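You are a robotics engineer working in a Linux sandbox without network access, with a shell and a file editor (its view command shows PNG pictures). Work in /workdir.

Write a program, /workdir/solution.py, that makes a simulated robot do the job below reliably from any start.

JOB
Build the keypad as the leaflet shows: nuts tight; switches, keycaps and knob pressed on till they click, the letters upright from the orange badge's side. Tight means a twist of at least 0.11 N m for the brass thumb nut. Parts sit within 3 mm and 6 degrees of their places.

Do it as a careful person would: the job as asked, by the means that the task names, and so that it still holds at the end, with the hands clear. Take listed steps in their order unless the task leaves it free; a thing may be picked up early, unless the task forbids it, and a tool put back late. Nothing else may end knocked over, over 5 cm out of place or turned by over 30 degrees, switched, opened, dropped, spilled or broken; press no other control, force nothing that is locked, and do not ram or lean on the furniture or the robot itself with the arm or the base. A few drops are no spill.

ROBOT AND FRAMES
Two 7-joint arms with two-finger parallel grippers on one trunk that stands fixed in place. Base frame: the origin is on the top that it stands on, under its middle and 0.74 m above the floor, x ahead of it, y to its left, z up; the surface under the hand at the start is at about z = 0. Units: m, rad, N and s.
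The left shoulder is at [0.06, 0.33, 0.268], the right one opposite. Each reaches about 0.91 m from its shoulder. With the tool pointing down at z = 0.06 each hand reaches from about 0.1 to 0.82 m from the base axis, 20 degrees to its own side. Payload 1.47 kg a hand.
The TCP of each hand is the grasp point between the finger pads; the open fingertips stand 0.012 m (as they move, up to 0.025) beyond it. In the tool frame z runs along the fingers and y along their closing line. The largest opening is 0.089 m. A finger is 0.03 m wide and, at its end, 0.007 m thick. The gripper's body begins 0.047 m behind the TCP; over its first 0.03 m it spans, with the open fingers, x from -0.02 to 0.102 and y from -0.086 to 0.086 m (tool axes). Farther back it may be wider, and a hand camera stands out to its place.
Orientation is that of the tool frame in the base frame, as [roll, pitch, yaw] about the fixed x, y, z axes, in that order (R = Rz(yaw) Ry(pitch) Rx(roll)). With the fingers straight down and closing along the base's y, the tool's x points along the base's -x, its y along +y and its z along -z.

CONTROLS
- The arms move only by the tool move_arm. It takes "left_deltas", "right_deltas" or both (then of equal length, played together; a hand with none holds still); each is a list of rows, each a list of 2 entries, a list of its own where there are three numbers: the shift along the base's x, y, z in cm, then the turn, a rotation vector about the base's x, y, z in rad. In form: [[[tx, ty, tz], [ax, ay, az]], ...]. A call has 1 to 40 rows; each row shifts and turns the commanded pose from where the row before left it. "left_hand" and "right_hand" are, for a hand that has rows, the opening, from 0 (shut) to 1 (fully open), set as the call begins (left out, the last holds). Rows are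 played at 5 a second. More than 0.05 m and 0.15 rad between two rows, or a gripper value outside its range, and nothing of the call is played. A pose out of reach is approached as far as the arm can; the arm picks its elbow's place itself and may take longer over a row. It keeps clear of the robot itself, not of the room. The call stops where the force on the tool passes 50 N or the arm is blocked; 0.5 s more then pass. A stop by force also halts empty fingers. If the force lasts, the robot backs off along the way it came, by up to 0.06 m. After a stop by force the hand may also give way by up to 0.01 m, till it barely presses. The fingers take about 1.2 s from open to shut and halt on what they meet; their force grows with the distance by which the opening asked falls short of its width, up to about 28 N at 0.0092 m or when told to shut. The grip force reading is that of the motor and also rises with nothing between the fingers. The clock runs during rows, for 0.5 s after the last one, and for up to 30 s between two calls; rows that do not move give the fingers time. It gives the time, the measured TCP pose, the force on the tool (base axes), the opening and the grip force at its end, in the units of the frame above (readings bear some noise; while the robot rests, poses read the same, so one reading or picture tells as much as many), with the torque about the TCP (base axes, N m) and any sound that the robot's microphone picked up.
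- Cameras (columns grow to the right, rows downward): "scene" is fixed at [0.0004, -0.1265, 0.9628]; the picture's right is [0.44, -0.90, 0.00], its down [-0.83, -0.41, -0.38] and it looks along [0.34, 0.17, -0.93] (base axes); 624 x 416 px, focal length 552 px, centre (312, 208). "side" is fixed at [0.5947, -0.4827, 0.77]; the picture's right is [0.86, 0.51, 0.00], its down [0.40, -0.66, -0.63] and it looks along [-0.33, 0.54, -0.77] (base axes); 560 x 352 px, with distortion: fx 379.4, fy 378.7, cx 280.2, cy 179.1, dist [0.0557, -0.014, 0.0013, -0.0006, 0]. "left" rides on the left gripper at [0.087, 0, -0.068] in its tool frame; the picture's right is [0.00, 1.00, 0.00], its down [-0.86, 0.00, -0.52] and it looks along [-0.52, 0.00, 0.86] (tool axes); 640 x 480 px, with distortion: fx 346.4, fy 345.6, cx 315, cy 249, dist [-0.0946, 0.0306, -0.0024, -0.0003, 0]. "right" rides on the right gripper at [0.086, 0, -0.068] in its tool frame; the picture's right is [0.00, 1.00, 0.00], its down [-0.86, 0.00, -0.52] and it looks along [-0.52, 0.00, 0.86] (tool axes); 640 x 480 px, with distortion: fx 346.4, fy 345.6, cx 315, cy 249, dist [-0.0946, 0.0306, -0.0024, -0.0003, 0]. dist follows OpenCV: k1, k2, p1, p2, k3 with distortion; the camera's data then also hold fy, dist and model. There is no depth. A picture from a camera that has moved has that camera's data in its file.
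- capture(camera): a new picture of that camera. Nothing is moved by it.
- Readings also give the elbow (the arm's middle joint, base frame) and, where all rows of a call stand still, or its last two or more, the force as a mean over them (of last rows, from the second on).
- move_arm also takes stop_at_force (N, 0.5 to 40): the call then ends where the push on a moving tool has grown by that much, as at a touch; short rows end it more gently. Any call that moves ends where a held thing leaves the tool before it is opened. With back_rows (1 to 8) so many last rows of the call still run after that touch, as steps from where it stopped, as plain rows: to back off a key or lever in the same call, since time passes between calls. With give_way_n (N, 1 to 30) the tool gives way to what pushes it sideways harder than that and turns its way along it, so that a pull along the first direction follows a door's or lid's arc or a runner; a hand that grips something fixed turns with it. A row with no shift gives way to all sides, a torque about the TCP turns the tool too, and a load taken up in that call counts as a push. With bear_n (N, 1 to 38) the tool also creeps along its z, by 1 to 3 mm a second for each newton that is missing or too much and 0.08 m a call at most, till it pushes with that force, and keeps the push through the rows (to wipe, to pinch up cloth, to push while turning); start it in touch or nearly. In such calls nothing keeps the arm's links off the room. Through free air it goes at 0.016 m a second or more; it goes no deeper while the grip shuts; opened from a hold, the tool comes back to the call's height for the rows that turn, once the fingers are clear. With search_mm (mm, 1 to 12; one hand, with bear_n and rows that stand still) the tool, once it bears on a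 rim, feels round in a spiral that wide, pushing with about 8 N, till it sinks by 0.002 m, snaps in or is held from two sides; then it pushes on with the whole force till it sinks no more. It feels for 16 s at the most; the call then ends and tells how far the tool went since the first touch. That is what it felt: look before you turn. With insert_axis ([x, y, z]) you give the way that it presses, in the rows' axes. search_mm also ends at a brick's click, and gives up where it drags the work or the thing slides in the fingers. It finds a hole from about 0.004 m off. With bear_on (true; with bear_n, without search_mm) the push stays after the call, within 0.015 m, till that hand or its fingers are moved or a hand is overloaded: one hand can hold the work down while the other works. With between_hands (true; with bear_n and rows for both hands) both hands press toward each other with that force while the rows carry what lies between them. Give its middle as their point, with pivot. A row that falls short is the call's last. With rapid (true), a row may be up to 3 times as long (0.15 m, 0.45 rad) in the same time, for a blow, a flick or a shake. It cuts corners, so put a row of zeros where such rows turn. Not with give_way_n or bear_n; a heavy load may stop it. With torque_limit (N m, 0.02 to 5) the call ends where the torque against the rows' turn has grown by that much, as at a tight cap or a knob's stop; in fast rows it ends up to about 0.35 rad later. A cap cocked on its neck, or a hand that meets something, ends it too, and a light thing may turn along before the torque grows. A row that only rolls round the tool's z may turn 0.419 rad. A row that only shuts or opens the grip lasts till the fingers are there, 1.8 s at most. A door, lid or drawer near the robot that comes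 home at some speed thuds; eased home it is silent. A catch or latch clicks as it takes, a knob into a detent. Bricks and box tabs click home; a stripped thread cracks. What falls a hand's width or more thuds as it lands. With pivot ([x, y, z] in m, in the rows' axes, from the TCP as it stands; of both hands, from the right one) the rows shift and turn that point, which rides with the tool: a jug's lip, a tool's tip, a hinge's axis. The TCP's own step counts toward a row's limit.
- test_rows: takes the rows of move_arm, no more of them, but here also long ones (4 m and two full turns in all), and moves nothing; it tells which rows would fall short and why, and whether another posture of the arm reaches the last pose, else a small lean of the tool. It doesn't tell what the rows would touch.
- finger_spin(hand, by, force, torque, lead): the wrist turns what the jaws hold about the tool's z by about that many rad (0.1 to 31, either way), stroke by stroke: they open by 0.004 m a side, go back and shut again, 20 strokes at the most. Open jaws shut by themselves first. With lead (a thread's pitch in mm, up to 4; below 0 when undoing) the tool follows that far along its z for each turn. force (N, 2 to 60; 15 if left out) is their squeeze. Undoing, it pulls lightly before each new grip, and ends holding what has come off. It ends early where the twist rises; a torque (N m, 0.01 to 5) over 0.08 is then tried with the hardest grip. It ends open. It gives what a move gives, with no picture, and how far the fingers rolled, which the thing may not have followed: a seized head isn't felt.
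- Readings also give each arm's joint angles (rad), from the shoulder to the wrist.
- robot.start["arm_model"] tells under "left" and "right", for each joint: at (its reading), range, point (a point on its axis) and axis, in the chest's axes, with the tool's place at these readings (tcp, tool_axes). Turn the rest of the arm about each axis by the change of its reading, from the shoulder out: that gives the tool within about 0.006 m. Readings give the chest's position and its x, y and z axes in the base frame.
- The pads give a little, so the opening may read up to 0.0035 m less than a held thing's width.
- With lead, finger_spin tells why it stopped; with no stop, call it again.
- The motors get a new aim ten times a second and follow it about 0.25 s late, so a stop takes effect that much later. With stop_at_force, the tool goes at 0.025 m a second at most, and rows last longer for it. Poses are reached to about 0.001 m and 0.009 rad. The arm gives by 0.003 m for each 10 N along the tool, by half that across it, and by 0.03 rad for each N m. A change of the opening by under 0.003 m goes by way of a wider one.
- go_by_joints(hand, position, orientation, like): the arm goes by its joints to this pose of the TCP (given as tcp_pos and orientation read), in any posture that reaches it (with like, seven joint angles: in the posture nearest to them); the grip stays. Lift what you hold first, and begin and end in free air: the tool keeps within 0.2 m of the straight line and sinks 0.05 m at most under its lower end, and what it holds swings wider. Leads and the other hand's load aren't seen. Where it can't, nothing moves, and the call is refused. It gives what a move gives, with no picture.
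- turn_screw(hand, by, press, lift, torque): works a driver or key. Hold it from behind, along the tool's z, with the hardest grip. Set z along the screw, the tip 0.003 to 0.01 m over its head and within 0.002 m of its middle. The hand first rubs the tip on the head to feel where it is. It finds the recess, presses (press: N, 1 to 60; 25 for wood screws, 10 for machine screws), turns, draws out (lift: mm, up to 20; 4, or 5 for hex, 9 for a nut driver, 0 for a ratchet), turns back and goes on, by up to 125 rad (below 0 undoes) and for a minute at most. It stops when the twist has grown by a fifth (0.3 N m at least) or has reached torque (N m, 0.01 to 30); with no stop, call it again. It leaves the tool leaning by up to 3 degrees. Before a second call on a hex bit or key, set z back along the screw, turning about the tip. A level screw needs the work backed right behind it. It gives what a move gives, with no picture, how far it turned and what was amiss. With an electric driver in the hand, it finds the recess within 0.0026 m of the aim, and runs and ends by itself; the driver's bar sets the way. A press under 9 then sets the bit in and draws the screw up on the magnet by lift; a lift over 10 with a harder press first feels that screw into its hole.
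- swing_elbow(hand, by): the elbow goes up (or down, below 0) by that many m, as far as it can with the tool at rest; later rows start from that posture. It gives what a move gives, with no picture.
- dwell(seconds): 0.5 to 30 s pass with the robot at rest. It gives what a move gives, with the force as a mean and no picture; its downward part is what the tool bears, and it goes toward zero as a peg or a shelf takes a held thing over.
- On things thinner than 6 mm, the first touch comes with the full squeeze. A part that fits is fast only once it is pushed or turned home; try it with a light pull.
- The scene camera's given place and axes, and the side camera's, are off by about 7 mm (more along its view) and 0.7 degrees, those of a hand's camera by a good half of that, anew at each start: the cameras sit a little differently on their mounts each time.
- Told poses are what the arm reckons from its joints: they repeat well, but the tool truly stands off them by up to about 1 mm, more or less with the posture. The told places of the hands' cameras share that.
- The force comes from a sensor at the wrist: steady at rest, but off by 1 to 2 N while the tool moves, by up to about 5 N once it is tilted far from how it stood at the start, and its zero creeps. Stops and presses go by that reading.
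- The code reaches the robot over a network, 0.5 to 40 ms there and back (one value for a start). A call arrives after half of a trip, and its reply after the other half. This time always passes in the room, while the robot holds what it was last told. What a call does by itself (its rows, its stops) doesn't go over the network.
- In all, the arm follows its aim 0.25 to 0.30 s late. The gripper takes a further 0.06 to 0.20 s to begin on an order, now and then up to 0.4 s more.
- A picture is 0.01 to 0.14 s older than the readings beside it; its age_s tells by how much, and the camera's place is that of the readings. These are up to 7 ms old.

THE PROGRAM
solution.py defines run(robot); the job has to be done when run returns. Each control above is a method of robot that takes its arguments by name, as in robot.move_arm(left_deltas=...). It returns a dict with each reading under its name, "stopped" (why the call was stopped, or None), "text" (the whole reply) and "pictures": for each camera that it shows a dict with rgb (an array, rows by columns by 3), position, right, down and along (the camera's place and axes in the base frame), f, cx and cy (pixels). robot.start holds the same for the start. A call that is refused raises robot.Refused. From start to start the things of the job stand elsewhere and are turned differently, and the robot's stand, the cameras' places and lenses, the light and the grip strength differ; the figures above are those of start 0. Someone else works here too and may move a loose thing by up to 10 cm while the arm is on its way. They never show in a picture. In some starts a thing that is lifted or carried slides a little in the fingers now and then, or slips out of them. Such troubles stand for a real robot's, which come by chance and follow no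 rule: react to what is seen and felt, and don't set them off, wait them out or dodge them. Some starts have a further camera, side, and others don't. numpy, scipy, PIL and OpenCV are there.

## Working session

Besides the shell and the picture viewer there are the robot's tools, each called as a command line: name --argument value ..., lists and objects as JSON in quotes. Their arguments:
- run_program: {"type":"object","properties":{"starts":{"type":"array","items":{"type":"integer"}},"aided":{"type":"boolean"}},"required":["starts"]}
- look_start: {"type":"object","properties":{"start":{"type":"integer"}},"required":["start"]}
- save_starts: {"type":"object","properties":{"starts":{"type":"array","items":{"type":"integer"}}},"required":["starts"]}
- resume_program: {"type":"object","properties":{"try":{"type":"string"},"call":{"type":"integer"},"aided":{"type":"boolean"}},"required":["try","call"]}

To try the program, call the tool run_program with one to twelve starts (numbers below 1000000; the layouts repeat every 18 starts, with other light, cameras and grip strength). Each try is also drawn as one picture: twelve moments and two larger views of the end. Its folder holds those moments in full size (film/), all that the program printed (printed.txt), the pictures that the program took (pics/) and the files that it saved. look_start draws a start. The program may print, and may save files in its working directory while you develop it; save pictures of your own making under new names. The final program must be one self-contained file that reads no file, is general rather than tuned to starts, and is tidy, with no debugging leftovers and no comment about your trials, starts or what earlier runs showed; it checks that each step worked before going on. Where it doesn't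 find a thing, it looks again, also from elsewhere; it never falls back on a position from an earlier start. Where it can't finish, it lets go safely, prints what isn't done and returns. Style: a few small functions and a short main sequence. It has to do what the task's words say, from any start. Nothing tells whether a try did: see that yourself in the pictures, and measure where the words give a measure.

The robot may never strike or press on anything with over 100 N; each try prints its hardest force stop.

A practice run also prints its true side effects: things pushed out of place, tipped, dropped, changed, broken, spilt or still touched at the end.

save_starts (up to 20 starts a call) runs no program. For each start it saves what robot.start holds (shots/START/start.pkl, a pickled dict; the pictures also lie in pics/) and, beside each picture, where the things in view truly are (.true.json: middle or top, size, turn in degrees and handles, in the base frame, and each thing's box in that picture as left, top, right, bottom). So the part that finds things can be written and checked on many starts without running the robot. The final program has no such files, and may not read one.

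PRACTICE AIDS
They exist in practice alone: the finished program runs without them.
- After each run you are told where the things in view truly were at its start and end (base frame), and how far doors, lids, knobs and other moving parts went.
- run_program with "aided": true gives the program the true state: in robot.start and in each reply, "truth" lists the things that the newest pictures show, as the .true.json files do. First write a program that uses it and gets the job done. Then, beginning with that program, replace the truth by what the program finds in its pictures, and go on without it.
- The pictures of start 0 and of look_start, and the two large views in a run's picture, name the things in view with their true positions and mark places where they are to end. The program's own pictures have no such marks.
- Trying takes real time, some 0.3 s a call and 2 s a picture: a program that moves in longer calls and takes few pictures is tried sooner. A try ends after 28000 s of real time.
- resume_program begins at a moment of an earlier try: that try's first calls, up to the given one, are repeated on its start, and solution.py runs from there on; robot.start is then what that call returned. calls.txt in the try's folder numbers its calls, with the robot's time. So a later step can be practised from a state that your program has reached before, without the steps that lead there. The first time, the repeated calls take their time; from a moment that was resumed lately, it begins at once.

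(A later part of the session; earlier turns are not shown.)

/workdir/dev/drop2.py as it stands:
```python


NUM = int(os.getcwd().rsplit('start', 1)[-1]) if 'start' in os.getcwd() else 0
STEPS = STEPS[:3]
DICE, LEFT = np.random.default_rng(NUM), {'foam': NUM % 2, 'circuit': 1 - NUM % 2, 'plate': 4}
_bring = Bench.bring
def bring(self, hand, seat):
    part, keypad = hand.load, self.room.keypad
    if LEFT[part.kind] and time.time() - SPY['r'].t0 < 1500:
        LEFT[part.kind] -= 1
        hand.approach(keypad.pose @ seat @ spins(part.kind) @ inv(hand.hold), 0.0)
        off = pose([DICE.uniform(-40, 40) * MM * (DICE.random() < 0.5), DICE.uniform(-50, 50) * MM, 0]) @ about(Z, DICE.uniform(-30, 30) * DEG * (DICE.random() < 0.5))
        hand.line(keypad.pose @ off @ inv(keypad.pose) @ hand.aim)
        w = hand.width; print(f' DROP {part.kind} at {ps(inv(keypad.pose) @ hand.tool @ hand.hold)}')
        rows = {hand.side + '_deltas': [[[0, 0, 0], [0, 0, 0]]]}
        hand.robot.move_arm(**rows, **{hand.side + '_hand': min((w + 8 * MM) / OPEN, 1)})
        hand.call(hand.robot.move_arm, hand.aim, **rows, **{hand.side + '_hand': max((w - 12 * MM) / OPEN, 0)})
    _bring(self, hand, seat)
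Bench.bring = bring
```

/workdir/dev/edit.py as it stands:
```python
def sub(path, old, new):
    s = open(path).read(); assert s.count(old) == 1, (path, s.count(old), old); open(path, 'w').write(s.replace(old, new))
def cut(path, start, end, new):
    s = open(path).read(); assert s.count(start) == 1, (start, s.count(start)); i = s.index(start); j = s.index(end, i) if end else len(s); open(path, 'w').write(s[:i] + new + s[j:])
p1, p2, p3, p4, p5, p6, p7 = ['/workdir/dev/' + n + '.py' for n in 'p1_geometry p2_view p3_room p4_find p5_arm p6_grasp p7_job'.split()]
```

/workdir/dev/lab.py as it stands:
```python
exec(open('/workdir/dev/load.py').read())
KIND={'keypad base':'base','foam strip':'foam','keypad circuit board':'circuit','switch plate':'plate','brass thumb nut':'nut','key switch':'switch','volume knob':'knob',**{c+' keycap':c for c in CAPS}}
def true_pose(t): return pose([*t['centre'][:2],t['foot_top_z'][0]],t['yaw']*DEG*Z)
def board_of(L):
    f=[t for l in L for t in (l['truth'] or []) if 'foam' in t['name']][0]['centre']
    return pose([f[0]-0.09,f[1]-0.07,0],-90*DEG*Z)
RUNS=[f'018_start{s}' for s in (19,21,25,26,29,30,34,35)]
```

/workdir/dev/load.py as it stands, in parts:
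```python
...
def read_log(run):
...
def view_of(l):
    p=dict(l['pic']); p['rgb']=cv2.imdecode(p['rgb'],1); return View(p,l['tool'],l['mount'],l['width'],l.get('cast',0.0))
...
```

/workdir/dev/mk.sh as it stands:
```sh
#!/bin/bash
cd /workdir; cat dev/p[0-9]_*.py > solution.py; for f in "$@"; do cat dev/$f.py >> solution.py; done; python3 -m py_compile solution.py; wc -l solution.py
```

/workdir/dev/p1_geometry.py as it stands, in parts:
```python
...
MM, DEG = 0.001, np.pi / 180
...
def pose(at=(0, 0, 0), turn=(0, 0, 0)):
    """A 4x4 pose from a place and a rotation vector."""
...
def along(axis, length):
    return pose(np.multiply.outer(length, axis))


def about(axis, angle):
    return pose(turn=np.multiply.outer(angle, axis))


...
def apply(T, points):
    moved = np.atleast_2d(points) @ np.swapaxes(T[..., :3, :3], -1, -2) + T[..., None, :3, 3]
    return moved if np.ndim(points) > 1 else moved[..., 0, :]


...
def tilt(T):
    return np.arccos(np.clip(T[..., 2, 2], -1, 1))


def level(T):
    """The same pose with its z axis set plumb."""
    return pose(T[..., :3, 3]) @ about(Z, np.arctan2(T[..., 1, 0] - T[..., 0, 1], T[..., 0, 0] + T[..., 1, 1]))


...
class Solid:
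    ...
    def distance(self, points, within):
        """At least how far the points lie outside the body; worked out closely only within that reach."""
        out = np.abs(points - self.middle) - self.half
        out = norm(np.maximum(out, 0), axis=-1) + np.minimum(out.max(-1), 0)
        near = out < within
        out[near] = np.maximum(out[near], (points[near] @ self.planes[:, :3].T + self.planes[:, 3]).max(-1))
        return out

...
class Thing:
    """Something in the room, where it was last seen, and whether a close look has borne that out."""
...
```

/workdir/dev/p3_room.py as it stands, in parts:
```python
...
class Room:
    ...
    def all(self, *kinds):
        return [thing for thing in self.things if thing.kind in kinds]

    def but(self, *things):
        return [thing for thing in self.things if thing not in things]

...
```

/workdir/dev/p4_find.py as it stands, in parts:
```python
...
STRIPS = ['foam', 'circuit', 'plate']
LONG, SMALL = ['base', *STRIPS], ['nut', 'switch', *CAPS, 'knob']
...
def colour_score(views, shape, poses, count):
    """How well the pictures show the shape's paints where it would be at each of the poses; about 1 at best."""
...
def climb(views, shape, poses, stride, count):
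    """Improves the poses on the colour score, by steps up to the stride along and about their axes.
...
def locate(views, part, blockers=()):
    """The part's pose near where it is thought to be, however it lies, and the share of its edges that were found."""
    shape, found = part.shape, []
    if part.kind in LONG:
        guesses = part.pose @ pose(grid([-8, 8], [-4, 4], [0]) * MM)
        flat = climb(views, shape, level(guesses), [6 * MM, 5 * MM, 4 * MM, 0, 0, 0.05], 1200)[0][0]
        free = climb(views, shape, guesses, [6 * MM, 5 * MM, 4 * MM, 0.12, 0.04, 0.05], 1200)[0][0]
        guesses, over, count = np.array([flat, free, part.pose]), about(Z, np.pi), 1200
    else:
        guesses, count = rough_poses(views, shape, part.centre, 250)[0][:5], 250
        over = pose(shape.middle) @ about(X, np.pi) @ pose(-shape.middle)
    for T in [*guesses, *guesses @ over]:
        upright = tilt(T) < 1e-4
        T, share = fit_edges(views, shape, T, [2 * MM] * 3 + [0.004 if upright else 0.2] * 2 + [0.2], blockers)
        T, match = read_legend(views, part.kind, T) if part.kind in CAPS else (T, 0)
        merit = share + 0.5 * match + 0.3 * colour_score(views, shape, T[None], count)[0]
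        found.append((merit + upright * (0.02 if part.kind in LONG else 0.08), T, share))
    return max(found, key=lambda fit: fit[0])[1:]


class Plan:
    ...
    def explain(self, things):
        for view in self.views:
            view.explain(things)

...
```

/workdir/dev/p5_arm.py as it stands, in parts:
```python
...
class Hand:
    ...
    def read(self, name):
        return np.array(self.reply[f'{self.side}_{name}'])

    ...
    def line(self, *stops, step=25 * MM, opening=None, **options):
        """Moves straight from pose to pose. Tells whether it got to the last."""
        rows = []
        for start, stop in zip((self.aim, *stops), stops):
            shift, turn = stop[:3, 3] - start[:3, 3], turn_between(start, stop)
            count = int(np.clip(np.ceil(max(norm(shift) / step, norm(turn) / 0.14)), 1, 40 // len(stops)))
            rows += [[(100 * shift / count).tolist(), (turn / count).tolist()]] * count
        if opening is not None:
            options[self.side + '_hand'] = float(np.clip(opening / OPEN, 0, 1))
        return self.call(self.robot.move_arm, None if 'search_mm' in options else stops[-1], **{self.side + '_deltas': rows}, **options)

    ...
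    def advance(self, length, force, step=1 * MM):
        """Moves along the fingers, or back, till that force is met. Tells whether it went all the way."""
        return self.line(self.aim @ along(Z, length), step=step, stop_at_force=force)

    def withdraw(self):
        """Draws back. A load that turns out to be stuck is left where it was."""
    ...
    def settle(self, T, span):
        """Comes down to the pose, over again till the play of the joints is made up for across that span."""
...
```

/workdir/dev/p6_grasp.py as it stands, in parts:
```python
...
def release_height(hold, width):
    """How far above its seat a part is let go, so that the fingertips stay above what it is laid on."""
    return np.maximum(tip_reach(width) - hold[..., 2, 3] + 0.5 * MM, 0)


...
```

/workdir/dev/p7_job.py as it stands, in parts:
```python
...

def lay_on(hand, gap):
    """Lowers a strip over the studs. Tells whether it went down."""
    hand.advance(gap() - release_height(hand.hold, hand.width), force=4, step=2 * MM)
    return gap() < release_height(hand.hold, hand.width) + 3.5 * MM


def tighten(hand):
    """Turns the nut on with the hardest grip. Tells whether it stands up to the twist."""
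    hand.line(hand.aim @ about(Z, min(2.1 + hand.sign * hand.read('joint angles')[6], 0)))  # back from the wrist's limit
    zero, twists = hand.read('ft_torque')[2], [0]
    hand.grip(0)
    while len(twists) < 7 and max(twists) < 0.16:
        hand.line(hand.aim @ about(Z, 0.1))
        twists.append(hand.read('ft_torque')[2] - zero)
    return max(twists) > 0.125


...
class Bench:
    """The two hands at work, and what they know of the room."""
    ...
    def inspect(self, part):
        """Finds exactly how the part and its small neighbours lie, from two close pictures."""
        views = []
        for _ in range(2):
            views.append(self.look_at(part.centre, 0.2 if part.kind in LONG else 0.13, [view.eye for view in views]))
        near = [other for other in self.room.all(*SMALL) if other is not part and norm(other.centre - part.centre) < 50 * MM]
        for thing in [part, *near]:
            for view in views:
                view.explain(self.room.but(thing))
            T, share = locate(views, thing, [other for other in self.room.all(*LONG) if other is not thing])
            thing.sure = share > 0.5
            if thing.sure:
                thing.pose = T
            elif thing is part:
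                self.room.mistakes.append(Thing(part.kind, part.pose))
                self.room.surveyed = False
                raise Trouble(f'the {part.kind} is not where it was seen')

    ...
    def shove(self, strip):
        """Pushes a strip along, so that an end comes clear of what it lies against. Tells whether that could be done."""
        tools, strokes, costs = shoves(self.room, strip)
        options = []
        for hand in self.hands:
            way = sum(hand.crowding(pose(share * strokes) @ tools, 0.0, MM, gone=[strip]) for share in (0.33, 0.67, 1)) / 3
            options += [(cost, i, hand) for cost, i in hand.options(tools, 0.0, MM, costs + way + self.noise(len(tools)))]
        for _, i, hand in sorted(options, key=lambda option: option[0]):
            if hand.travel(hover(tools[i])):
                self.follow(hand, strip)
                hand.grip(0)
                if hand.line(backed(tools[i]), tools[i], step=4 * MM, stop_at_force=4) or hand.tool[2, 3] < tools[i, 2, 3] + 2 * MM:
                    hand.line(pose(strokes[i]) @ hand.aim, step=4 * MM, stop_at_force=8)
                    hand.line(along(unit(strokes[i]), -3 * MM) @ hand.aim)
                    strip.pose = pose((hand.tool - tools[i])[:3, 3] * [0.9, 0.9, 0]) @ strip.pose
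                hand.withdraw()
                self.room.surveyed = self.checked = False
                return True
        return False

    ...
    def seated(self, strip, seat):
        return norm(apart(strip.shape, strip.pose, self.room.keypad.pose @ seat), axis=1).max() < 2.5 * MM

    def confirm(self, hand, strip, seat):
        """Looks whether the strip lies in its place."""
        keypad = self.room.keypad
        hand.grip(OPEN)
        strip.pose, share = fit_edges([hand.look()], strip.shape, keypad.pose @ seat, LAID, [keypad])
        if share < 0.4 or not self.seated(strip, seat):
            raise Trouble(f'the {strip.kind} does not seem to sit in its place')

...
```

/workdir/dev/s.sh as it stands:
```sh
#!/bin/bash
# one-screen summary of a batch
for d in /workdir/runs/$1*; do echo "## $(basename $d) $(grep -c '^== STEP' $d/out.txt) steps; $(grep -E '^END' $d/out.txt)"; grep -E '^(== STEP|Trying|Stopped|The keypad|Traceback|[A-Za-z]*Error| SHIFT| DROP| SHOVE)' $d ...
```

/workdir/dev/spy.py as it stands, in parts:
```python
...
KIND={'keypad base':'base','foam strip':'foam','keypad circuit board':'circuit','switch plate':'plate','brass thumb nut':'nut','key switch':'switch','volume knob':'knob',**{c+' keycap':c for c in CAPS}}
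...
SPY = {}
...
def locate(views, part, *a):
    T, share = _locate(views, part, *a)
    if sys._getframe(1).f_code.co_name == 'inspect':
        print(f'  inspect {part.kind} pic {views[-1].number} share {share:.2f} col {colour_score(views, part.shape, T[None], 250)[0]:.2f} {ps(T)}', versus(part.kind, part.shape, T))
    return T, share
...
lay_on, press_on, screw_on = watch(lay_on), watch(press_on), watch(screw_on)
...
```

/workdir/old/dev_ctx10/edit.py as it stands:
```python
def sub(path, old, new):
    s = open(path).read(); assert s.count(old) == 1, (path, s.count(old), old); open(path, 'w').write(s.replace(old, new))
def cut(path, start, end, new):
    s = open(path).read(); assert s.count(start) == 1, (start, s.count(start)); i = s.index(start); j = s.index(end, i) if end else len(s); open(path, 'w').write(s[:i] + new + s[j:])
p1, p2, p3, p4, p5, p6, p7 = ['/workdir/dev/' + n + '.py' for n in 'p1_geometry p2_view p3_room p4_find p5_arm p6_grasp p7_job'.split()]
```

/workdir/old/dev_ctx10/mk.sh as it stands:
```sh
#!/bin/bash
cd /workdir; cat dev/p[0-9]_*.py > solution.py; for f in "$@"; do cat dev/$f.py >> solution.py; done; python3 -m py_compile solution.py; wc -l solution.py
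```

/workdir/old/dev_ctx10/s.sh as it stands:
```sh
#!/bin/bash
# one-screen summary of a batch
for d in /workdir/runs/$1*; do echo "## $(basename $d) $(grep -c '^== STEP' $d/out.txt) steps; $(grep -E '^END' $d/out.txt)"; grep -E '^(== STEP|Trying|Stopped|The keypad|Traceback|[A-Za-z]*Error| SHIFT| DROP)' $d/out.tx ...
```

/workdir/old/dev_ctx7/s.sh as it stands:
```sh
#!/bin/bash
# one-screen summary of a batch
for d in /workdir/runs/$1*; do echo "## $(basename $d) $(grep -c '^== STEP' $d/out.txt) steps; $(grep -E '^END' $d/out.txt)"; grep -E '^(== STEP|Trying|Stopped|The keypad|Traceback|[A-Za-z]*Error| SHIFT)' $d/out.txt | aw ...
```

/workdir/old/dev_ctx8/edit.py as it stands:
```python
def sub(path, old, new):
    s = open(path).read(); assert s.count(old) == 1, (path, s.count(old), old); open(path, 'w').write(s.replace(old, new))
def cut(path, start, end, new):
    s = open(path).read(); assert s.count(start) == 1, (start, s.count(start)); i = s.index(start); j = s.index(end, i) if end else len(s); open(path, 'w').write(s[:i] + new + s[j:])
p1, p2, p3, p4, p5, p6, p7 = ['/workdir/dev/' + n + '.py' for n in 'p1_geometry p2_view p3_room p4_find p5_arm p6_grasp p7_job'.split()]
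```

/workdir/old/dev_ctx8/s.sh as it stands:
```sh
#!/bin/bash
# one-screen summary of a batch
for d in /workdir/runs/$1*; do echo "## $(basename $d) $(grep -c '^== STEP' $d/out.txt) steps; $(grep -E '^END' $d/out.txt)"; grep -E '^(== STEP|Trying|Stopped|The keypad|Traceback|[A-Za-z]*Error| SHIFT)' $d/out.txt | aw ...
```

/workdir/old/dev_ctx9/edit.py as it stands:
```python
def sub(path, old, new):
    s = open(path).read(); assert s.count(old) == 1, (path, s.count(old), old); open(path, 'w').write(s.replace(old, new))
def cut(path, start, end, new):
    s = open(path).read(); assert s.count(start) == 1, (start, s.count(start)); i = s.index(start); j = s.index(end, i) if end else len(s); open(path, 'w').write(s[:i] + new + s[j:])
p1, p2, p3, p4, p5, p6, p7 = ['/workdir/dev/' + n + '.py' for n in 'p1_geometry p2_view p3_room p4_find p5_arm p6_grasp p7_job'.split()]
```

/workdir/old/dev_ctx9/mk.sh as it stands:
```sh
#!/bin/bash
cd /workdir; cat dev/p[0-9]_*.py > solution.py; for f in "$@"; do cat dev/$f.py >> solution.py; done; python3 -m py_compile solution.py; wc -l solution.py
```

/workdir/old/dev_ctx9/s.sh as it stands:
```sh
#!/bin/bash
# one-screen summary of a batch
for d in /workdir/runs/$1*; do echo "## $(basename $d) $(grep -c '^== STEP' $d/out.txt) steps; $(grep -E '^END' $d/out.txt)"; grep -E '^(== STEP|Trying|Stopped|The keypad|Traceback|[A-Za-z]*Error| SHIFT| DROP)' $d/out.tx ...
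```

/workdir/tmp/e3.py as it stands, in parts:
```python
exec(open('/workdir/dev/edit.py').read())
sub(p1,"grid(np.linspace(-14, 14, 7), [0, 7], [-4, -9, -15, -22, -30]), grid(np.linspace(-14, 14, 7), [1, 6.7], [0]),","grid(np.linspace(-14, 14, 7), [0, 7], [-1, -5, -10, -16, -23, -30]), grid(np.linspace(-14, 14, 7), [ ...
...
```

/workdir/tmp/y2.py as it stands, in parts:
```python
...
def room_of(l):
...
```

View /workdir/tmp/a.png

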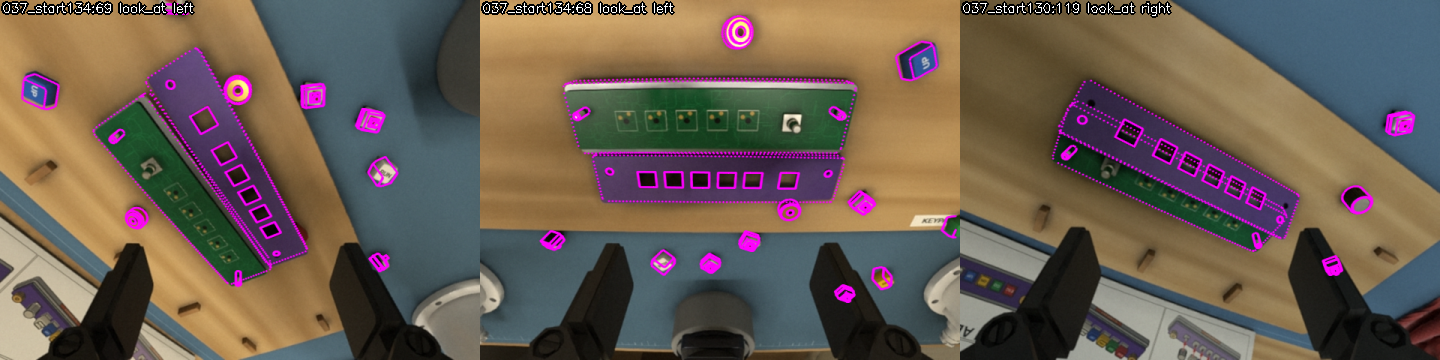

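```bash
cd /workdir; cat > tmp/e.py <<'EOF'
exec(open('/workdir/dev/edit.py').read())
sub(p7, 'if share < 0.4 or not self.seated(strip, seat):', 'if share < 0.7 or not self.seated(strip, seat):')
sub(p5, "None if 'search_mm' in options else stops[-1]", "None if 'bear_n' in options else stops[-1]")
cut(p7, 'def lay_on(hand, gap):', 'def tighten(hand):', '''def lay_on(hand, gap):
    """Lowers a strip over the studs, and rubs it lightly on their tips if it meets them. Tells whether it went down."""
    low = release_height(hand.hold, hand.width)
    hand.advance(gap() - low, force=3, step=2 * MM)
    if gap() > low + 3.5 * MM:
        phase, size = np.linspace(0, 8 * np.pi, 32), np.sqrt(1 - np.linspace(-1, 1, 32) ** 2)[:, None]
        rub = pose(2 * MM * size * np.c_[np.cos(phase), np.sin(phase), 0 * phase], DEG * size * np.outer(np.sin(0.7 * phase), Z))
        hand.line(*hand.aim @ hand.hold @ rub @ inv(hand.hold), bear_n=3)
        hand.advance(gap() - low, force=3, step=2 * MM)
    return gap() < low + 3.5 * MM


''')
sub(p7, '''                    hand.line(pose(strokes[i]) @ hand.aim, step=4 * MM, stop_at_force=8)
''', '''                    end = pose(strokes[i]) @ hand.aim
                    any(hand.line(end, step=3 * MM, stop_at_force=force) for force in (8, 12, 16))
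''')
sub(p4, '''        guesses, over, count = np.array([flat, free, part.pose]), about(Z, np.pi), 1200
''', '''        rolled = [climb(views, shape, along(Z, 8 * MM) @ level(guesses) @ about(X, roll), [6 * MM] * 3 + [0.2, 0.04, 0.05], 1200)[0][0]
                  for roll in (-35 * DEG, 35 * DEG) if part.kind in STRIPS]
        guesses, over, count = np.array([flat, free, *rolled, part.pose]), about(Z, np.pi), 1200
''')
sub(p4, '''        merit = share + 0.5 * match + 0.3 * colour_score(views, shape, T[None], count)[0]
''', '''        sunk = sum(np.mean(other.shape.bodies[0].distance(apply(inv(other.pose) @ T, shape.skin), 0) < -2 * MM) for other in blockers)
        merit = share + 0.5 * match + 0.3 * colour_score(views, shape, T[None], count)[0] - 2 * sunk
''')
EOF
python3 tmp/e.py
cat > tmp/l1.py <<'EOF'
exec(open('/workdir/tmp/y2.py').read().split("if __name__")[0])
import re
for run in sys.argv[1:]:
    L=read_log(run); out=[]; t0=time.time(); n=0
    for line in open(glob.glob(f'/workdir/runs/{run}/out.txt')[0]):
        m=re.match(r'  inspect (foam|circuit|plate) pic (\d+) share (\S+).*ERR \[(.*)\] dy (\S+) true tilt (\d+)',line)
        if not m or (int(m[6])%180<3 and n>2) or n>7: continue
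        n+=1; i=int(m[2]); V=[view_of(L[i-1]),view_of(L[i])]; room=room_of(L[i]); part=room.all(m[1])[0]
        for v in V: v.explain(room.but(part))
        T,share=locate(V,part,[o for o in room.all(*LONG) if o is not part])
        t=[t for t in L[i]['truth'] if KIND.get(t['name'])==m[1]][0]
        dy=(np.degrees(np.arctan2(T[1,0],T[0,0]))-t['yaw']+180)%360-180
        out.append(f"{m[1][0]}{i} tt{t['tilt']} was e{norm(np.array(m[4].split(),float)):.0f}/{float(m[5]):.0f} now e{norm(apply(T,part.shape.middle)-t['centre'])*1e3:.0f}/{dy:.0f} t{tilt(T)/DEG:.0f} s{share:.2f}")
    print(run, f'{(time.time()-t0)/max(n,1):.1f}s', ' | '.join(out))
EOF
timeout 500 python3 tmp/l1.py 037_start140 037_start132 037_start142 037_start134
```

```text
037_start140 0.6s f11 tt0 was e2/-0 now e2/-0 t0 s0.92 | c20 tt0 was e2/-0 now e2/-0 t0 s0.84 | c32 tt40 was e19/0 now e19/0 t0 s0.41 | c42 tt40 was e15/-180 now e2/0 t40 s0.85 | c52 tt40 was e15/-180 now e9/179 t31 s0.46 | c54 tt40 was e14/-180 now e1/0 t40 s0.73 | c56 tt40 was e14/-180 now e1/0 t40 s0.76 | c66 tt40 was e17/-180 now e2/0 t40 s0.78
037_start132 0.8s f11 tt0 was e1/-0 now e1/-0 t3 s0.76 | c18 tt5 was e1/-1 now e1/-1 t6 s0.82 | c30 tt30 was e13/180 now e3/180 t27 s0.59 | c41 tt27 was e3/180 now e3/180 t20 s0.62 | c52 tt26 was e1/-0 now e1/-0 t26 s0.86 | p75 tt24 was e1/0 now e1/0 t23 s0.90 | p87 tt8 was e1/-0 now e1/-0 t7 s0.98 | p99 tt32 was e1/-0 now e1/-0 t32 s0.94
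037_start142 0.7s f11 tt0 was e1/-0 now e1/-0 t0 s0.84 | c18 tt0 was e1/-0 now e1/-0 t0 s0.87 | c30 tt39 was e15/-0 now e5/-180 t30 s0.53 | c41 tt25 was e5/0 now e1/-0 t25 s0.89 | c52 tt19 was e1/0 now e1/0 t19 s0.84 | p75 tt24 was e1/0 now e1/0 t24 s0.97 | p79 tt17 was e1/-0 now e1/-0 t17 s0.95 | p107 tt38 was e1/0 now e1/0 t38 s0.95
037_start134 0.8s f11 tt0 was e2/0 now e2/0 t0 s0.80 | c18 tt0 was e1/0 now e1/0 t0 s0.78 | c30 tt0 was e1/0 now e1/0 t0 s0.78 | p53 tt20 was e1/0 now e1/0 t20 s0.84 | p69 tt4 was e1/0 now e1/0 t4 s0.93 | p80 tt4 was e1/0 now e1/0 t4 s0.93 | p91 tt4 was e1/0 now e1/0 t4 s0.95 | p102 tt4 was e1/0 now e1/0 t4 s0.91
```

```bash
cd /workdir; sed 's/^        T,share=locate(V,part,\(.*\))$/        T,share=locate(V,part,\1); part.pose=T; T,share=locate(V,part,\1)/' tmp/l1.py > tmp/l2.py; timeout 500 python3 tmp/l2.py 037_start140 037_start132 037_start142 | sed 's/ was [^ ]*//g'
cat > dev/bias.py <<'EOF'


_fasten, TRIED = Bench.fasten, set()
def fasten(self, hand, seat):
    part, keypad = hand.load, self.room.keypad
    gap = lambda: (inv(keypad.pose @ seat) @ hand.tool @ hand.hold)[2, 3]
    if part.kind not in TRIED:
        TRIED.add(part.kind)
        for k in range(3):
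            hand.withdraw(); _bring(self, hand, seat)
            a = DICE.uniform(0, 7); b = np.r_[1.3 * np.cos(a), 1.3 * np.sin(a), 0]; th = DICE.uniform(-0.6, 0.6)
            hand.settle(hand.aim @ hand.hold @ pose(b * MM, th * DEG * Z) @ inv(hand.hold), 0.098)
            n = SPY['r'].n; ok = lay_on(hand, gap); print(f' BIAS {part.kind} w{hand.width*1e3:.0f} {b[:2]} {th:.1f} calls {SPY["r"].n - n} {ok}')
    _fasten(self, hand, seat)
Bench.fasten = fasten
EOF
sed -i "s/^DICE, LEFT = .*/DICE, LEFT = np.random.default_rng(NUM), {'foam': 0, 'circuit': NUM % 2, 'plate': 2}/; s/hand.approach(keypad.pose @ seat @ spins/hand.approach(keypad.pose @ along(Z, release_height(hand.hold, hand.width)) @ seat @ spins/; s/DICE.uniform(-50, 50) \* MM, 0/DICE.uniform(25, 50) * DICE.choice([-1, 1]) * MM, 0/; s/< 1500/< 1300/" dev/drop2.py; sed -i 's/^LIMIT = .*/LIMIT = 1700/' dev/spy.py; dev/mk.sh spy drop2 bias
```

```text
037_start140 1.2s f11 tt0 now e2/-0 t0 s0.92 | c20 tt0 now e2/-0 t0 s0.84 | c32 tt40 now e10/0 t0 s0.58 | c42 tt40 now e2/0 t40 s0.85 | c52 tt40 now e1/0 t40 s0.75 | c54 tt40 now e1/0 t40 s0.73 | c56 tt40 now e1/0 t40 s0.76 | c66 tt40 now e2/0 t40 s0.81
037_start132 1.4s f11 tt0 now e1/-0 t3 s0.76 | c18 tt5 now e1/-1 t6 s0.82 | c30 tt30 now e1/-0 t29 s0.82 | c41 tt27 now e1/-0 t27 s0.87 | c52 tt26 now e1/-0 t26 s0.86 | p75 tt24 now e1/0 t23 s0.90 | p87 tt8 now e1/-0 t7 s0.98 | p99 tt32 now e1/-0 t32 s0.95
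037_start142 1.4s f11 tt0 now e1/-0 t0 s0.84 | c18 tt0 now e1/-0 t0 s0.87 | c30 tt39 now e0/-0 t39 s0.81 | c41 tt25 now e1/-0 t25 s0.89 | c52 tt19 now e1/0 t19 s0.84 | p75 tt24 now e1/0 t24 s0.97 | p79 tt17 now e1/-0 t17 s0.95 | p107 tt38 now e1/0 t38 s0.95
1700 solution.py
```

```bash
cd /workdir; cat > tmp/e.py <<'EOF'
exec(open('/workdir/dev/edit.py').read())
sub(p7, '''            T, share = locate(views, thing, [other for other in self.room.all(*LONG) if other is not thing])
''', '''            blockers = [other for other in self.room.all(*LONG) if other is not thing]
            T, share = locate(views, thing, blockers)
            if thing.kind in STRIPS and share < 0.7:  # one that lies askew needs a second round
                T, share = locate(views, Thing(thing.kind, T), blockers)
''')
EOF
python3 tmp/e.py; dev/mk.sh spy drop2 bias
```

```text
1703 solution.py
```

run_program --starts '[144,146,147,148,151,153,155,158]' --aided true

```text
start 144: the program ran to its end; ended at 986 s after 561 calls; force stops 0; side effects: none; picture: runs/038_start144/film.png
truly, at the start (base frame, m): keypad base middle [0.315, 0.05, 0.022], turned -90.0 degrees; foam strip middle [0.413, 0.12, 0.019], turned -90.0 degrees; keypad circuit board middle [0.234, -0.191, 0.018], turned 1.0 degrees; switch plate middle [0.335, 0.288, 0.02], turned 0.0 degrees; brass thumb nut middle [0.419, -0.02, 0.014], turned -96.0 degrees; brass thumb nut middle [0.263, 0.384, 0.006], turned 135.0 degrees; key switch middle [0.234, 0.054, 0.016], turned 123.0 degrees; key switch middle [0.269, 0.065, 0.016], turned 92.0 degrees; key switch middle [0.261, -0.139, 0.016], turned -160.0 degrees; key switch middle [0.397, -0.17, 0.016], turned 176.0 degrees; key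 switch middle [0.348, -0.081, 0.016], turned -16.0 degrees; red keycap middle [0.128, 0.092, 0.006], turned 30.0 degrees; green keycap middle [0.49, -0.207, 0.006], turned 161.0 degrees; yellow keycap middle [0.168, 0.017, 0.006], turned -139.0 degrees; blue keycap middle [0.237, -0.011, 0.014], turned -90.0 degrees; white keycap middle [0.21, -0.142, 0.014], turned 117.0 degrees
truly, at the end (base frame, m): keypad base middle [0.315, 0.05, 0.022], turned -90.0 degrees; foam strip middle [0.315, 0.05, 0.03], turned -90.0 degrees; keypad circuit board middle [0.256, 0.083, 0.025], turned -86.0 degrees; switch plate middle [0.335, 0.288, 0.02], turned 0.0 degrees; brass thumb nut middle [0.419, -0.02, 0.014], turned -96.0 degrees; brass thumb nut middle [0.263, 0.384, 0.006], turned 135.0 degrees; key switch middle [0.234, 0.054, 0.016], turned 123.0 degrees; key switch middle [0.251, -0.071, 0.016], turned 60.0 degrees; key switch middle [0.261, -0.139, 0.016], turned -160.0 degrees; key switch middle [0.397, -0.17, 0.016], turned 176.0 degrees; key switch middle [0.31, -0.1, 0.016], turned -120.0 degrees; red keycap middle [0.128, 0.092, 0.006], turned 30.0 degrees; green keycap middle [0.49, -0.207, 0.006], turned 161.0 degrees; yellow keycap middle [0.168, 0.017, 0.006], turned -139.0 degrees; blue keycap middle [0.237, -0.011, 0.014], turned -90.0 degrees; white keycap middle [0.21, -0.142, 0.014], turned 117.0 degrees

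start 146: the program ran to its end; ended at 607 s after 371 calls; force stops 0; side effects: none; picture: runs/038_start146/film.png
truly, at the start (base frame, m): keypad base middle [0.315, 0.05, 0.022], turned -90.0 degrees; foam strip middle [0.413, 0.12, 0.019], turned -90.0 degrees; keypad circuit board middle [0.347, -0.11, 0.018], turned 3.0 degrees; switch plate middle [0.335, 0.288, 0.02], turned 0.0 degrees; brass thumb nut middle [0.193, -0.087, 0.008], turned -83.0 degrees; brass thumb nut middle [0.166, 0.045, 0.006], turned -21.0 degrees; key switch middle [0.205, 0.358, 0.008], turned -32.0 degrees; key switch middle [0.451, 0.372, 0.008], turned 69.0 degrees; key switch middle [0.256, -0.197, 0.016], turned -149.0 degrees; key switch middle [0.166, -0.243, 0.008], turned 25.0 degrees; key switch middle [0.169, 0.22, 0.008], turned -117.0 degrees; red keycap middle [0.15, -0.102, 0.006], turned -124.0 degrees; green keycap middle [0.271, -0.158, 0.014], turned 122.0 degrees; yellow keycap middle [0.185, -0.009, 0.006], turned 106.0 degrees; blue keycap middle [0.122, 0.195, 0.006], turned 47.0 degrees; white keycap middle [0.206, 0.058, 0.014], turned 58.0 degrees
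truly, at the end (base frame, m): keypad base middle [0.316, 0.05, 0.022], turned -90.0 degrees; foam strip middle [0.315, 0.05, 0.021], turned -90.0 degrees; keypad circuit board middle [0.315, 0.05, 0.033], turned -90.0 degrees; switch plate middle [0.315, 0.05, 0.027], turned -90.0 degrees; brass thumb nut middle [0.193, -0.087, 0.008], turned -84.0 degrees; brass thumb nut middle [0.166, 0.045, 0.006], turned -21.0 degrees; key switch middle [0.205, 0.358, 0.008], turned -32.0 degrees; key switch middle [0.451, 0.372, 0.008], turned 69.0 degrees; key switch middle [0.256, -0.197, 0.016], turned -149.0 degrees; key switch middle [0.166, -0.243, 0.008], turned 25.0 degrees; key switch middle [0.169, 0.22, 0.008], turned -117.0 degrees; red keycap middle [0.15, -0.102, 0.006], turned -124.0 degrees; green keycap middle [0.271, -0.158, 0.014], turned 122.0 degrees; yellow keycap middle [0.185, -0.009, 0.006], turned 106.0 degrees; blue keycap middle [0.122, 0.195, 0.006], turned 47.0 degrees; white keycap middle [0.206, 0.058, 0.014], turned 58.0 degrees

start 147: the program ran to its end; ended at 857 s after 501 calls; force stops 0; side effects: none; picture: runs/038_start147/film.png
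truly, at the start (base frame, m): keypad base middle [0.295, -0.101, 0.022], turned 81.0 degrees; foam strip middle [0.413, -0.03, 0.019], turned -90.0 degrees; keypad circuit board middle [0.413, -0.25, 0.027], turned -90.0 degrees; switch plate middle [0.335, 0.138, 0.02], turned 0.0 degrees; brass thumb nut middle [0.118, -0.03, 0.006], turned 66.0 degrees; brass thumb nut middle [0.078, -0.022, 0.006], turned 117.0 degrees; key switch middle [0.139, 0.013, 0.008], turned -91.0 degrees; key switch middle [0.271, 0.074, 0.016], turned 33.0 degrees; key switch middle [0.474, 0.195, 0.008], turned -41.0 degrees; key switch middle [0.217, -0.306, 0.016], turned -161.0 degrees; key switch middle [0.21, 0.051, 0.016], turned -117.0 degrees; red keycap middle [0.368, -0.107, 0.014], turned -165.0 degrees; green keycap middle [0.208, -0.261, 0.014], turned 119.0 degrees; yellow keycap middle [0.215, -0.116, 0.014], turned 142.0 degrees; blue keycap middle [0.213, -0.183, 0.014], turned -7.0 degrees; white keycap middle [0.143, -0.201, 0.006], turned -12.0 degrees
truly, at the end (base frame, m): keypad base middle [0.296, -0.101, 0.022], turned 81.0 degrees; foam strip middle [0.297, -0.101, 0.022], turned 81.0 degrees; keypad circuit board middle [0.334, -0.112, 0.026], turned 81.0 degrees; switch plate middle [0.29, 0.24, 0.003], turned 0.0 degrees; brass thumb nut middle [0.118, -0.03, 0.006], turned 66.0 degrees; brass thumb nut middle [0.078, -0.022, 0.006], turned 117.0 degrees; key switch middle [0.139, 0.013, 0.008], turned -91.0 degrees; key switch middle [0.271, 0.074, 0.016], turned 33.0 degrees; key switch middle [0.474, 0.195, 0.008], turned -41.0 degrees; key switch middle [0.217, -0.306, 0.016], turned -161.0 degrees; key switch middle [0.21, 0.051, 0.016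], turned -117.0 degrees; red keycap middle [0.269, 0.002, 0.014], turned 179.0 degrees; green keycap middle [0.208, -0.261, 0.014], turned 119.0 degrees; yellow keycap middle [0.215, -0.116, 0.014], turned 142.0 degrees; blue keycap middle [0.213, -0.183, 0.014], turned -7.0 degrees; white keycap middle [0.143, -0.201, 0.006], turned -12.0 degrees

start 148: the program ran to its end; ended at 668 s after 428 calls; force stops 0; side effects: none; picture: runs/038_start148/film.png
truly, at the start (base frame, m): keypad base middle [0.315, 0.0, 0.022], turned -90.0 degrees; foam strip middle [0.413, 0.07, 0.019], turned -90.0 degrees; keypad circuit board middle [0.413, -0.15, 0.027], turned -90.0 degrees; switch plate middle [0.335, 0.238, 0.02], turned 0.0 degrees; brass thumb nut middle [0.22, 0.297, 0.006], turned -108.0 degrees; brass thumb nut middle [0.127, -0.11, 0.006], turned 77.0 degrees; key switch middle [0.319, 0.191, 0.016], turned -125.0 degrees; key switch middle [0.184, -0.157, 0.008], turned -104.0 degrees; key switch middle [0.176, 0.126, 0.008], turned 19.0 degrees; key switch middle [0.129, -0.192, 0.008], turned 20.0 degrees; key switch middle [0.148, -0.233, 0.008], turned -63.0 degrees; red keycap middle [0.26, -0.317, 0.006], turned 102.0 degrees; green keycap middle [0.13, -0.149, 0.006], turned -35.0 degrees; yellow keycap middle [0.278, -0.209, 0.014], turned 51.0 degrees; blue keycap middle [0.429, -0.334, 0.006], turned -99.0 degrees; white keycap middle [0.295, -0.254, 0.014], turned 165.0 degrees
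truly, at the end (base frame, m): keypad base middle [0.316, 0.003, 0.022], turned -91.0 degrees; foam strip middle [0.316, 0.003, 0.021], turned -91.0 degrees; keypad circuit board middle [0.316, 0.003, 0.033], turned -91.0 degrees; switch plate middle [0.316, 0.003, 0.027], turned -91.0 degrees; brass thumb nut middle [0.22, 0.297, 0.006], turned -108.0 degrees; brass thumb nut middle [0.127, -0.11, 0.006], turned 77.0 degrees; key switch middle [0.319, 0.191, 0.016], turned -125.0 degrees; key switch middle [0.184, -0.157, 0.008], turned -104.0 degrees; key switch middle [0.176, 0.126, 0.008], turned 19.0 degrees; key switch middle [0.129, -0.192, 0.008], turned 20.0 degrees; key switch middle [0.148, -0.233, 0.008], turned -63.0 degrees; red keycap middle [0.26, -0.317, 0.006], turned 102.0 degrees; green keycap middle [0.13, -0.149, 0.006], turned -35.0 degrees; yellow keycap middle [0.278, -0.209, 0.014], turned 51.0 degrees; blue keycap middle [0.429, -0.334, 0.006], turned -99.0 degrees; white keycap middle [0.295, -0.254, 0.014], turned 165.0 degrees

start 151: the program ran to its end; ended at 622 s after 401 calls; force stops 0; side effects: none; picture: runs/038_start151/film.png
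truly, at the start (base frame, m): keypad base middle [0.33, -0.057, 0.022], turned -104.0 degrees; foam strip middle [0.413, 0.02, 0.019], turned -90.0 degrees; keypad circuit board middle [0.413, -0.2, 0.027], turned -90.0 degrees; switch plate middle [0.335, 0.188, 0.02], turned 0.0 degrees; brass thumb nut middle [0.137, -0.076, 0.006], turned 63.0 degrees; brass thumb nut middle [0.154, 0.138, 0.006], turned -125.0 degrees; key switch middle [0.167, -0.003, 0.008], turned -83.0 degrees; key switch middle [0.312, 0.083, 0.016], turned 24.0 degrees; key switch middle [0.179, 0.164, 0.007], turned -82.0 degrees; key switch middle [0.32, 0.306, 0.008], turned 84.0 degrees; key switch middle [0.127, -0.03, 0.008], turned 35.0 degrees; red keycap middle [0.269, -0.314, 0.014], turned -164.0 degrees; green keycap middle [0.237, -0.136, 0.014], turned 16.0 degrees; yellow keycap middle [0.202, -0.232, 0.014], turned -10.0 degrees; blue keycap middle [0.319, -0.351, 0.006], turned -102.0 degrees; white keycap middle [0.34, -0.254, 0.014], turned 130.0 degrees
truly, at the end (base frame, m): keypad base middle [0.328, -0.057, 0.022], turned -104.0 degrees; foam strip middle [0.328, -0.057, 0.021], turned -104.0 degrees; keypad circuit board middle [0.328, -0.057, 0.033], turned -104.0 degrees; switch plate middle [0.328, -0.057, 0.027], turned -104.0 degrees; brass thumb nut middle [0.137, -0.076, 0.006], turned 63.0 degrees; brass thumb nut middle [0.154, 0.138, 0.006], turned -125.0 degrees; key switch middle [0.167, -0.003, 0.008], turned -83.0 degrees; key switch middle [0.312, 0.083, 0.016], turned 24.0 degrees; key switch middle [0.179, 0.164, 0.007], turned -82.0 degrees; key switch middle [0.32, 0.306, 0.008], turned 84.0 degrees; key switch middle [0.127, -0.03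, 0.008], turned 35.0 degrees; red keycap middle [0.269, -0.314, 0.014], turned -164.0 degrees; green keycap middle [0.237, -0.136, 0.014], turned 16.0 degrees; yellow keycap middle [0.202, -0.232, 0.014], turned -10.0 degrees; blue keycap middle [0.319, -0.351, 0.006], turned -102.0 degrees; white keycap middle [0.34, -0.254, 0.014], turned 130.0 degrees

start 153: the program ran to its end; ended at 1042 s after 607 calls; force stops 0; side effects: none; picture: runs/038_start153/film.png
truly, at the start (base frame, m): keypad base middle [0.341, 0.135, 0.022], turned -97.0 degrees; foam strip middle [0.413, 0.12, 0.019], turned -90.0 degrees; keypad circuit board middle [0.413, -0.1, 0.027], turned -90.0 degrees; switch plate middle [0.335, 0.288, 0.02], turned 0.0 degrees; brass thumb nut middle [0.201, 0.094, 0.014], turned 172.0 degrees; brass thumb nut middle [0.234, -0.061, 0.014], turned -126.0 degrees; key switch middle [0.281, 0.355, 0.007], turned -36.0 degrees; key switch middle [0.278, 0.224, 0.016], turned -133.0 degrees; key switch middle [0.331, -0.205, 0.016], turned 107.0 degrees; key switch middle [0.088, 0.096, 0.008], turned 79.0 degrees; key switch middle [0.248, -0.186, 0.016], turned -88.0 degrees; red keycap middle [0.21, -0.104, 0.014], turned 54.0 degrees; green keycap middle [0.157, 0.245, 0.006], turned -11.0 degrees; yellow keycap middle [0.499, -0.217, 0.006], turned -80.0 degrees; blue keycap middle [0.346, -0.113, 0.014], turned 170.0 degrees; white keycap middle [0.312, -0.258, 0.006], turned 67.0 degrees
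truly, at the end (base frame, m): keypad base middle [0.34, 0.135, 0.022], turned -97.0 degrees; foam strip middle [0.34, 0.135, 0.022], turned -97.0 degrees; keypad circuit board middle [0.353, 0.117, 0.042], turned -98.0 degrees; switch plate middle [0.381, 0.105, 0.021], turned -96.0 degrees; brass thumb nut middle [0.201, 0.094, 0.014], turned 172.0 degrees; brass thumb nut middle [0.234, -0.061, 0.014], turned -126.0 degrees; key switch middle [0.281, 0.355, 0.007], turned -36.0 degrees; key switch middle [0.255, 0.228, 0.016], turned -102.0 degrees; key switch middle [0.331, -0.205, 0.016], turned 107.0 degrees; key switch middle [0.088, 0.096, 0.008], turned 79.0 degrees; key switch middle [0.248, -0.186, 0.016], turned -88.0 degrees; red keycap middle [0.21, -0.104, 0.014], turned 54.0 degrees; green keycap middle [0.157, 0.245, 0.006], turned -11.0 degrees; yellow keycap middle [0.499, -0.217, 0.006], turned -80.0 degrees; blue keycap middle [0.346, -0.113, 0.014], turned 170.0 degrees; white keycap middle [0.312, -0.258, 0.006], turned 67.0 degrees

start 155: the program ran to its end; ended at 1003 s after 579 calls; force stops 0; side effects: none; picture: runs/038_start155/film.png
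truly, at the start (base frame, m): keypad base middle [0.296, -0.101, 0.022], turned 88.0 degrees; foam strip middle [0.413, 0.02, 0.019], turned -90.0 degrees; keypad circuit board middle [0.38, -0.248, 0.023], turned -92.0 degrees; switch plate middle [0.335, 0.188, 0.02], turned 0.0 degrees; brass thumb nut middle [0.363, -0.081, 0.014], turned -14.0 degrees; brass thumb nut middle [0.101, -0.021, 0.006], turned 79.0 degrees; key switch middle [0.231, -0.16, 0.016], turned 36.0 degrees; key switch middle [0.223, 0.0, 0.016], turned 92.0 degrees; key switch middle [0.179, 0.045, 0.007], turned -1.0 degrees; key switch middle [0.212, -0.255, 0.016], turned 162.0 degrees; key switch middle [0.154, -0.011, 0.008], turned 124.0 degrees; red keycap middle [0.34, -0.344, 0.006], turned -126.0 degrees; green keycap middle [0.166, -0.132, 0.006], turned 19.0 degrees; yellow keycap middle [0.233, -0.292, 0.014], turned 137.0 degrees; blue keycap middle [0.29, -0.32, 0.014], turned 137.0 degrees; white keycap middle [0.125, -0.142, 0.006], turned -28.0 degrees
truly, at the end (base frame, m): keypad base middle [0.291, -0.09, 0.022], turned 91.0 degrees; foam strip middle [0.292, -0.089, 0.022], turned 90.0 degrees; keypad circuit board middle [0.292, -0.089, 0.033], turned 90.0 degrees; switch plate middle [0.341, -0.013, 0.011], turned 92.0 degrees; brass thumb nut middle [0.375, -0.081, 0.014], turned -4.0 degrees; brass thumb nut middle [0.101, -0.021, 0.006], turned 79.0 degrees; key switch middle [0.228, -0.16, 0.016], turned 35.0 degrees; key switch middle [0.223, 0.0, 0.016], turned 92.0 degrees; key switch middle [0.179, 0.045, 0.007], turned -1.0 degrees; key switch middle [0.212, -0.255, 0.016], turned 162.0 degrees; key switch middle [0.154, -0.011, 0.008], turned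 124.0 degrees; red keycap middle [0.34, -0.344, 0.006], turned -126.0 degrees; green keycap middle [0.166, -0.132, 0.006], turned 19.0 degrees; yellow keycap middle [0.233, -0.292, 0.014], turned 137.0 degrees; blue keycap middle [0.29, -0.32, 0.014], turned 137.0 degrees; white keycap middle [0.125, -0.142, 0.006], turned -28.0 degrees

start 158: the program ran to its end; ended at 839 s after 508 calls; force stops 0; side effects: none; picture: runs/038_start158/film.png
truly, at the start (base frame, m): keypad base middle [0.265, -0.132, 0.022], turned -91.0 degrees; foam strip middle [0.363, 0.07, 0.019], turned -90.0 degrees; keypad circuit board middle [0.363, -0.15, 0.027], turned -90.0 degrees; switch plate middle [0.285, 0.238, 0.02], turned 0.0 degrees; brass thumb nut middle [0.162, 0.26, 0.014], turned 170.0 degrees; brass thumb nut middle [0.054, 0.172, 0.006], turned 11.0 degrees; key switch middle [0.213, -0.057, 0.016], turned -180.0 degrees; key switch middle [0.256, 0.151, 0.016], turned 100.0 degrees; key switch middle [0.111, -0.042, 0.008], turned -101.0 degrees; key switch middle [0.117, 0.012, 0.008], turned -60.0 degrees; key switch middle [0.173, 0.195, 0.016], turned 18.0 degrees; red keycap middle [0.107, -0.102, 0.006], turned 30.0 degrees; green keycap middle [0.303, 0.086, 0.014], turned -84.0 degrees; yellow keycap middle [0.439, -0.288, 0.006], turned -139.0 degrees; blue keycap middle [0.179, -0.215, 0.014], turned -114.0 degrees; white keycap middle [0.268, -0.327, 0.006], turned 36.0 degrees
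truly, at the end (base frame, m): keypad base middle [0.263, -0.13, 0.022], turned -91.0 degrees; foam strip middle [0.262, -0.129, 0.022], turned -91.0 degrees; keypad circuit board middle [0.222, -0.126, 0.025], turned -91.0 degrees; switch plate middle [0.259, 0.11, 0.011], turned 30.0 degrees; brass thumb nut middle [0.162, 0.26, 0.014], turned 170.0 degrees; brass thumb nut middle [0.054, 0.172, 0.006], turned 11.0 degrees; key switch middle [0.299, 0.0, 0.016], turned -150.0 degrees; key switch middle [0.256, 0.151, 0.016], turned 100.0 degrees; key switch middle [0.111, -0.042, 0.008], turned -101.0 degrees; key switch middle [0.117, 0.012, 0.008], turned -60.0 degrees; key switch middle [0.173, 0.195, 0.016], turned 18.0 degrees; red keycap middle [0.107, -0.102, 0.006], turned 30.0 degrees; green keycap middle [0.303, 0.086, 0.014], turned -84.0 degrees; yellow keycap middle [0.439, -0.288, 0.006], turned -139.0 degrees; blue keycap middle [0.33, -0.05, 0.014], turned -89.0 degrees; white keycap middle [0.268, -0.327, 0.006], turned 36.0 degrees
```

```bash
cd /workdir; dev/s.sh 038 50 40 | sed 's/the [a-z]* has slipped out of the fingers/slip/g; s/plate: /p:/g; s/circuit: /c:/g'; grep -h BIAS runs/038*/out.txt | awk '{print $2, $3, "calls", $(NF-1), $NF}' | sort | uniq -c
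```

```text
## 038_start144 2 steps; END calls 561 t 1518 cpu 168 MB 251
c:the base no longer lies as it did.|c:the base is not where it was seen.|c:the base no longer lies as it did.|c:the base is not where it was seen.|c:the base no longer lies as it did.|5x c:the base is not where it was seen.|c:shift base|c:the fingers do not get down to the base.|3x c:shift base|2x c:the base is not where it was seen.|c:shift base|c:the base is not where it was seen.|c:the circuit has slipped out of the finger|c:the base is not where it was seen.|c:Stopped: the circuit could not be fitted.|
## 038_start146 3 steps; END calls 371 t 1052 cpu 68 MB 249
c:the circuit has slipped out of the finger|p:slip.|p:shift plate|p:the fingers did not get hold of the plate.|p:shift plate|p:DROP plate|p:slip.|p:shift plate|p:DROP plate|p:slip.|p:shift plate|p:The keypad is built.|
## 038_start147 3 steps; END calls 501 t 1358 cpu 122 MB 254
c:DROP circuit|c:the circuit has slipped out of the finger|p:the base no longer lies as it did.|2x p:the base is not where it was seen.|2x p:shift base|p:the base cannot be taken hold of.|p:shift base|p:the base cannot be taken hold of.|p:shift base|p:the base cannot be taken hold of.|p:the base is not where it was seen.|p:shift base|p:the base cannot be taken hold of.|p:shift base|p:the base cannot be taken hold of.|p:the base is not where it was seen.|p:shift base|p:the base cannot be taken hold of.|p:shift base|p:the base cannot be taken hold of.|p:the left arm finds no way to where it is ne|p:shift base|p:the base cannot be taken hold of.|p:shift base|p:the base cannot be taken hold of.|p:shift base|p:the base cannot be taken hold of.|p:shift base|p:the base cannot be taken hold of.|p:shift base|p:the base cannot be taken hold of.|p:the base is not where it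 was seen.|p:Stopped: the plate could not be fitted. Not|
## 038_start148 3 steps; END calls 428 t 1268 cpu 44 MB 247
foam: the foam has slipped in the fingers.|c:the circuit does not seem to sit in its p|c:shift circuit|c:the base no longer lies as it did.|p:DROP plate|p:slip.|p:shift plate|p:DROP plate|p:slip.|p:The keypad is built.|
## 038_start151 3 steps; END calls 401 t 1180 cpu 48 MB 249
c:DROP circuit|c:the circuit has slipped out of the finger|c:shift circuit|p:DROP plate|p:slip.|p:shift plate|p:DROP plate|p:slip.|p:shift plate|p:The keypad is built.|
## 038_start153 3 steps; END calls 607 t 1588 cpu 110 MB 251
c:DROP circuit|c:the circuit has slipped out of the finger|p:DROP plate|p:slip.|p:shift plate|p:the fingers do not get down to the plate.|p:shift plate|p:the fingers do not get down to the plate.|p:shift plate|p:the fingers do not get down to the plate.|p:shift plate|p:the fingers do not get down to the plate.|p:shift plate|p:the fingers do not get down to the plate.|p:shift plate|p:the fingers do not get down to the plate.|p:shift plate|p:the fingers do not get down to the plate.|p:shift plate|p:the fingers do not get down to the plate.|p:shift plate|p:the fingers do not get down to the plate.|p:shift plate|p:the fingers do not get down to the plate.|p:shift plate|p:the fingers do not get down to the plate.|p:the switch is not where it was seen.|p:shift plate|p:the fingers do not get down to the plate.|p:shift plate|p:the fingers do not get down to the plate.|p:shift plate|p:the fingers do not get down to the plate.|p:shift plate|p:the fingers do not get down to the plate.|p:shift plate|p:the fingers do not get down to the plate.|p:shift plate|p:the fingers do not get down to the plate.|p:shift plate|
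## 038_start155 3 steps; END calls 580 t 1701 cpu 132 MB 253
c:DROP circuit|c:the circuit has slipped out of the finger|c:shift circuit|p:slip.|p:shift plate|p:the fingers did not get hold of the plate.|p:shift plate|p:DROP plate|p:slip.|p:shift plate|p:SHOVE|p:shift plate|p:DROP plate|p:slip.|p:shift plate|p:the plate does not go into its place.|p:slip.|p:shift plate|p:the fingers did not get hold of the plate.|p:shift plate|p:the fingers did not get hold of the plate.|p:shift plate|p:SHOVE|p:shift plate|p:Traceback (most recent call last):|p:SystemError: dev stop|
## 038_start158 3 steps; END calls 508 t 1405 cpu 107 MB 252
foam: slip.|foam: shift foam|p:the base no longer lies as it did.|p:the base is not where it was seen.|p:shift plate|3x p:shift base|p:the base cannot be taken hold of.|p:shift base|p:the base cannot be taken hold of.|p:shift base|p:the base cannot be taken hold of.|p:shift base|p:the base cannot be taken hold of.|p:shift base|p:the base cannot be taken hold of.|p:shift base|p:the base cannot be taken hold of.|p:shift base|p:the base cannot be taken hold of.|p:shift base|p:the base cannot be taken hold of.|p:shift base|p:the base cannot be taken hold of.|p:shift base|p:the base cannot be taken hold of.|p:shift base|p:the base cannot be taken hold of.|p:shift base|p:the base cannot be taken hold of.|p:the base is not where it was seen.|p:shift base|p:the base cannot be taken hold of.|p:shift base|p:the base cannot be taken hold of.|p:Stopped: the plate could not be fitted. Not|
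      4 circuit w12 calls 3 True
      2 circuit w42 calls 1 True
      2 circuit w42 calls 3 False
     11 circuit w42 calls 3 True
      2 foam w42 calls 1 True
      1 foam w42 calls 3 False
     20 foam w42 calls 3 True
      1 plate w42 calls 3 False
     12 plate w42 calls 3 True
```

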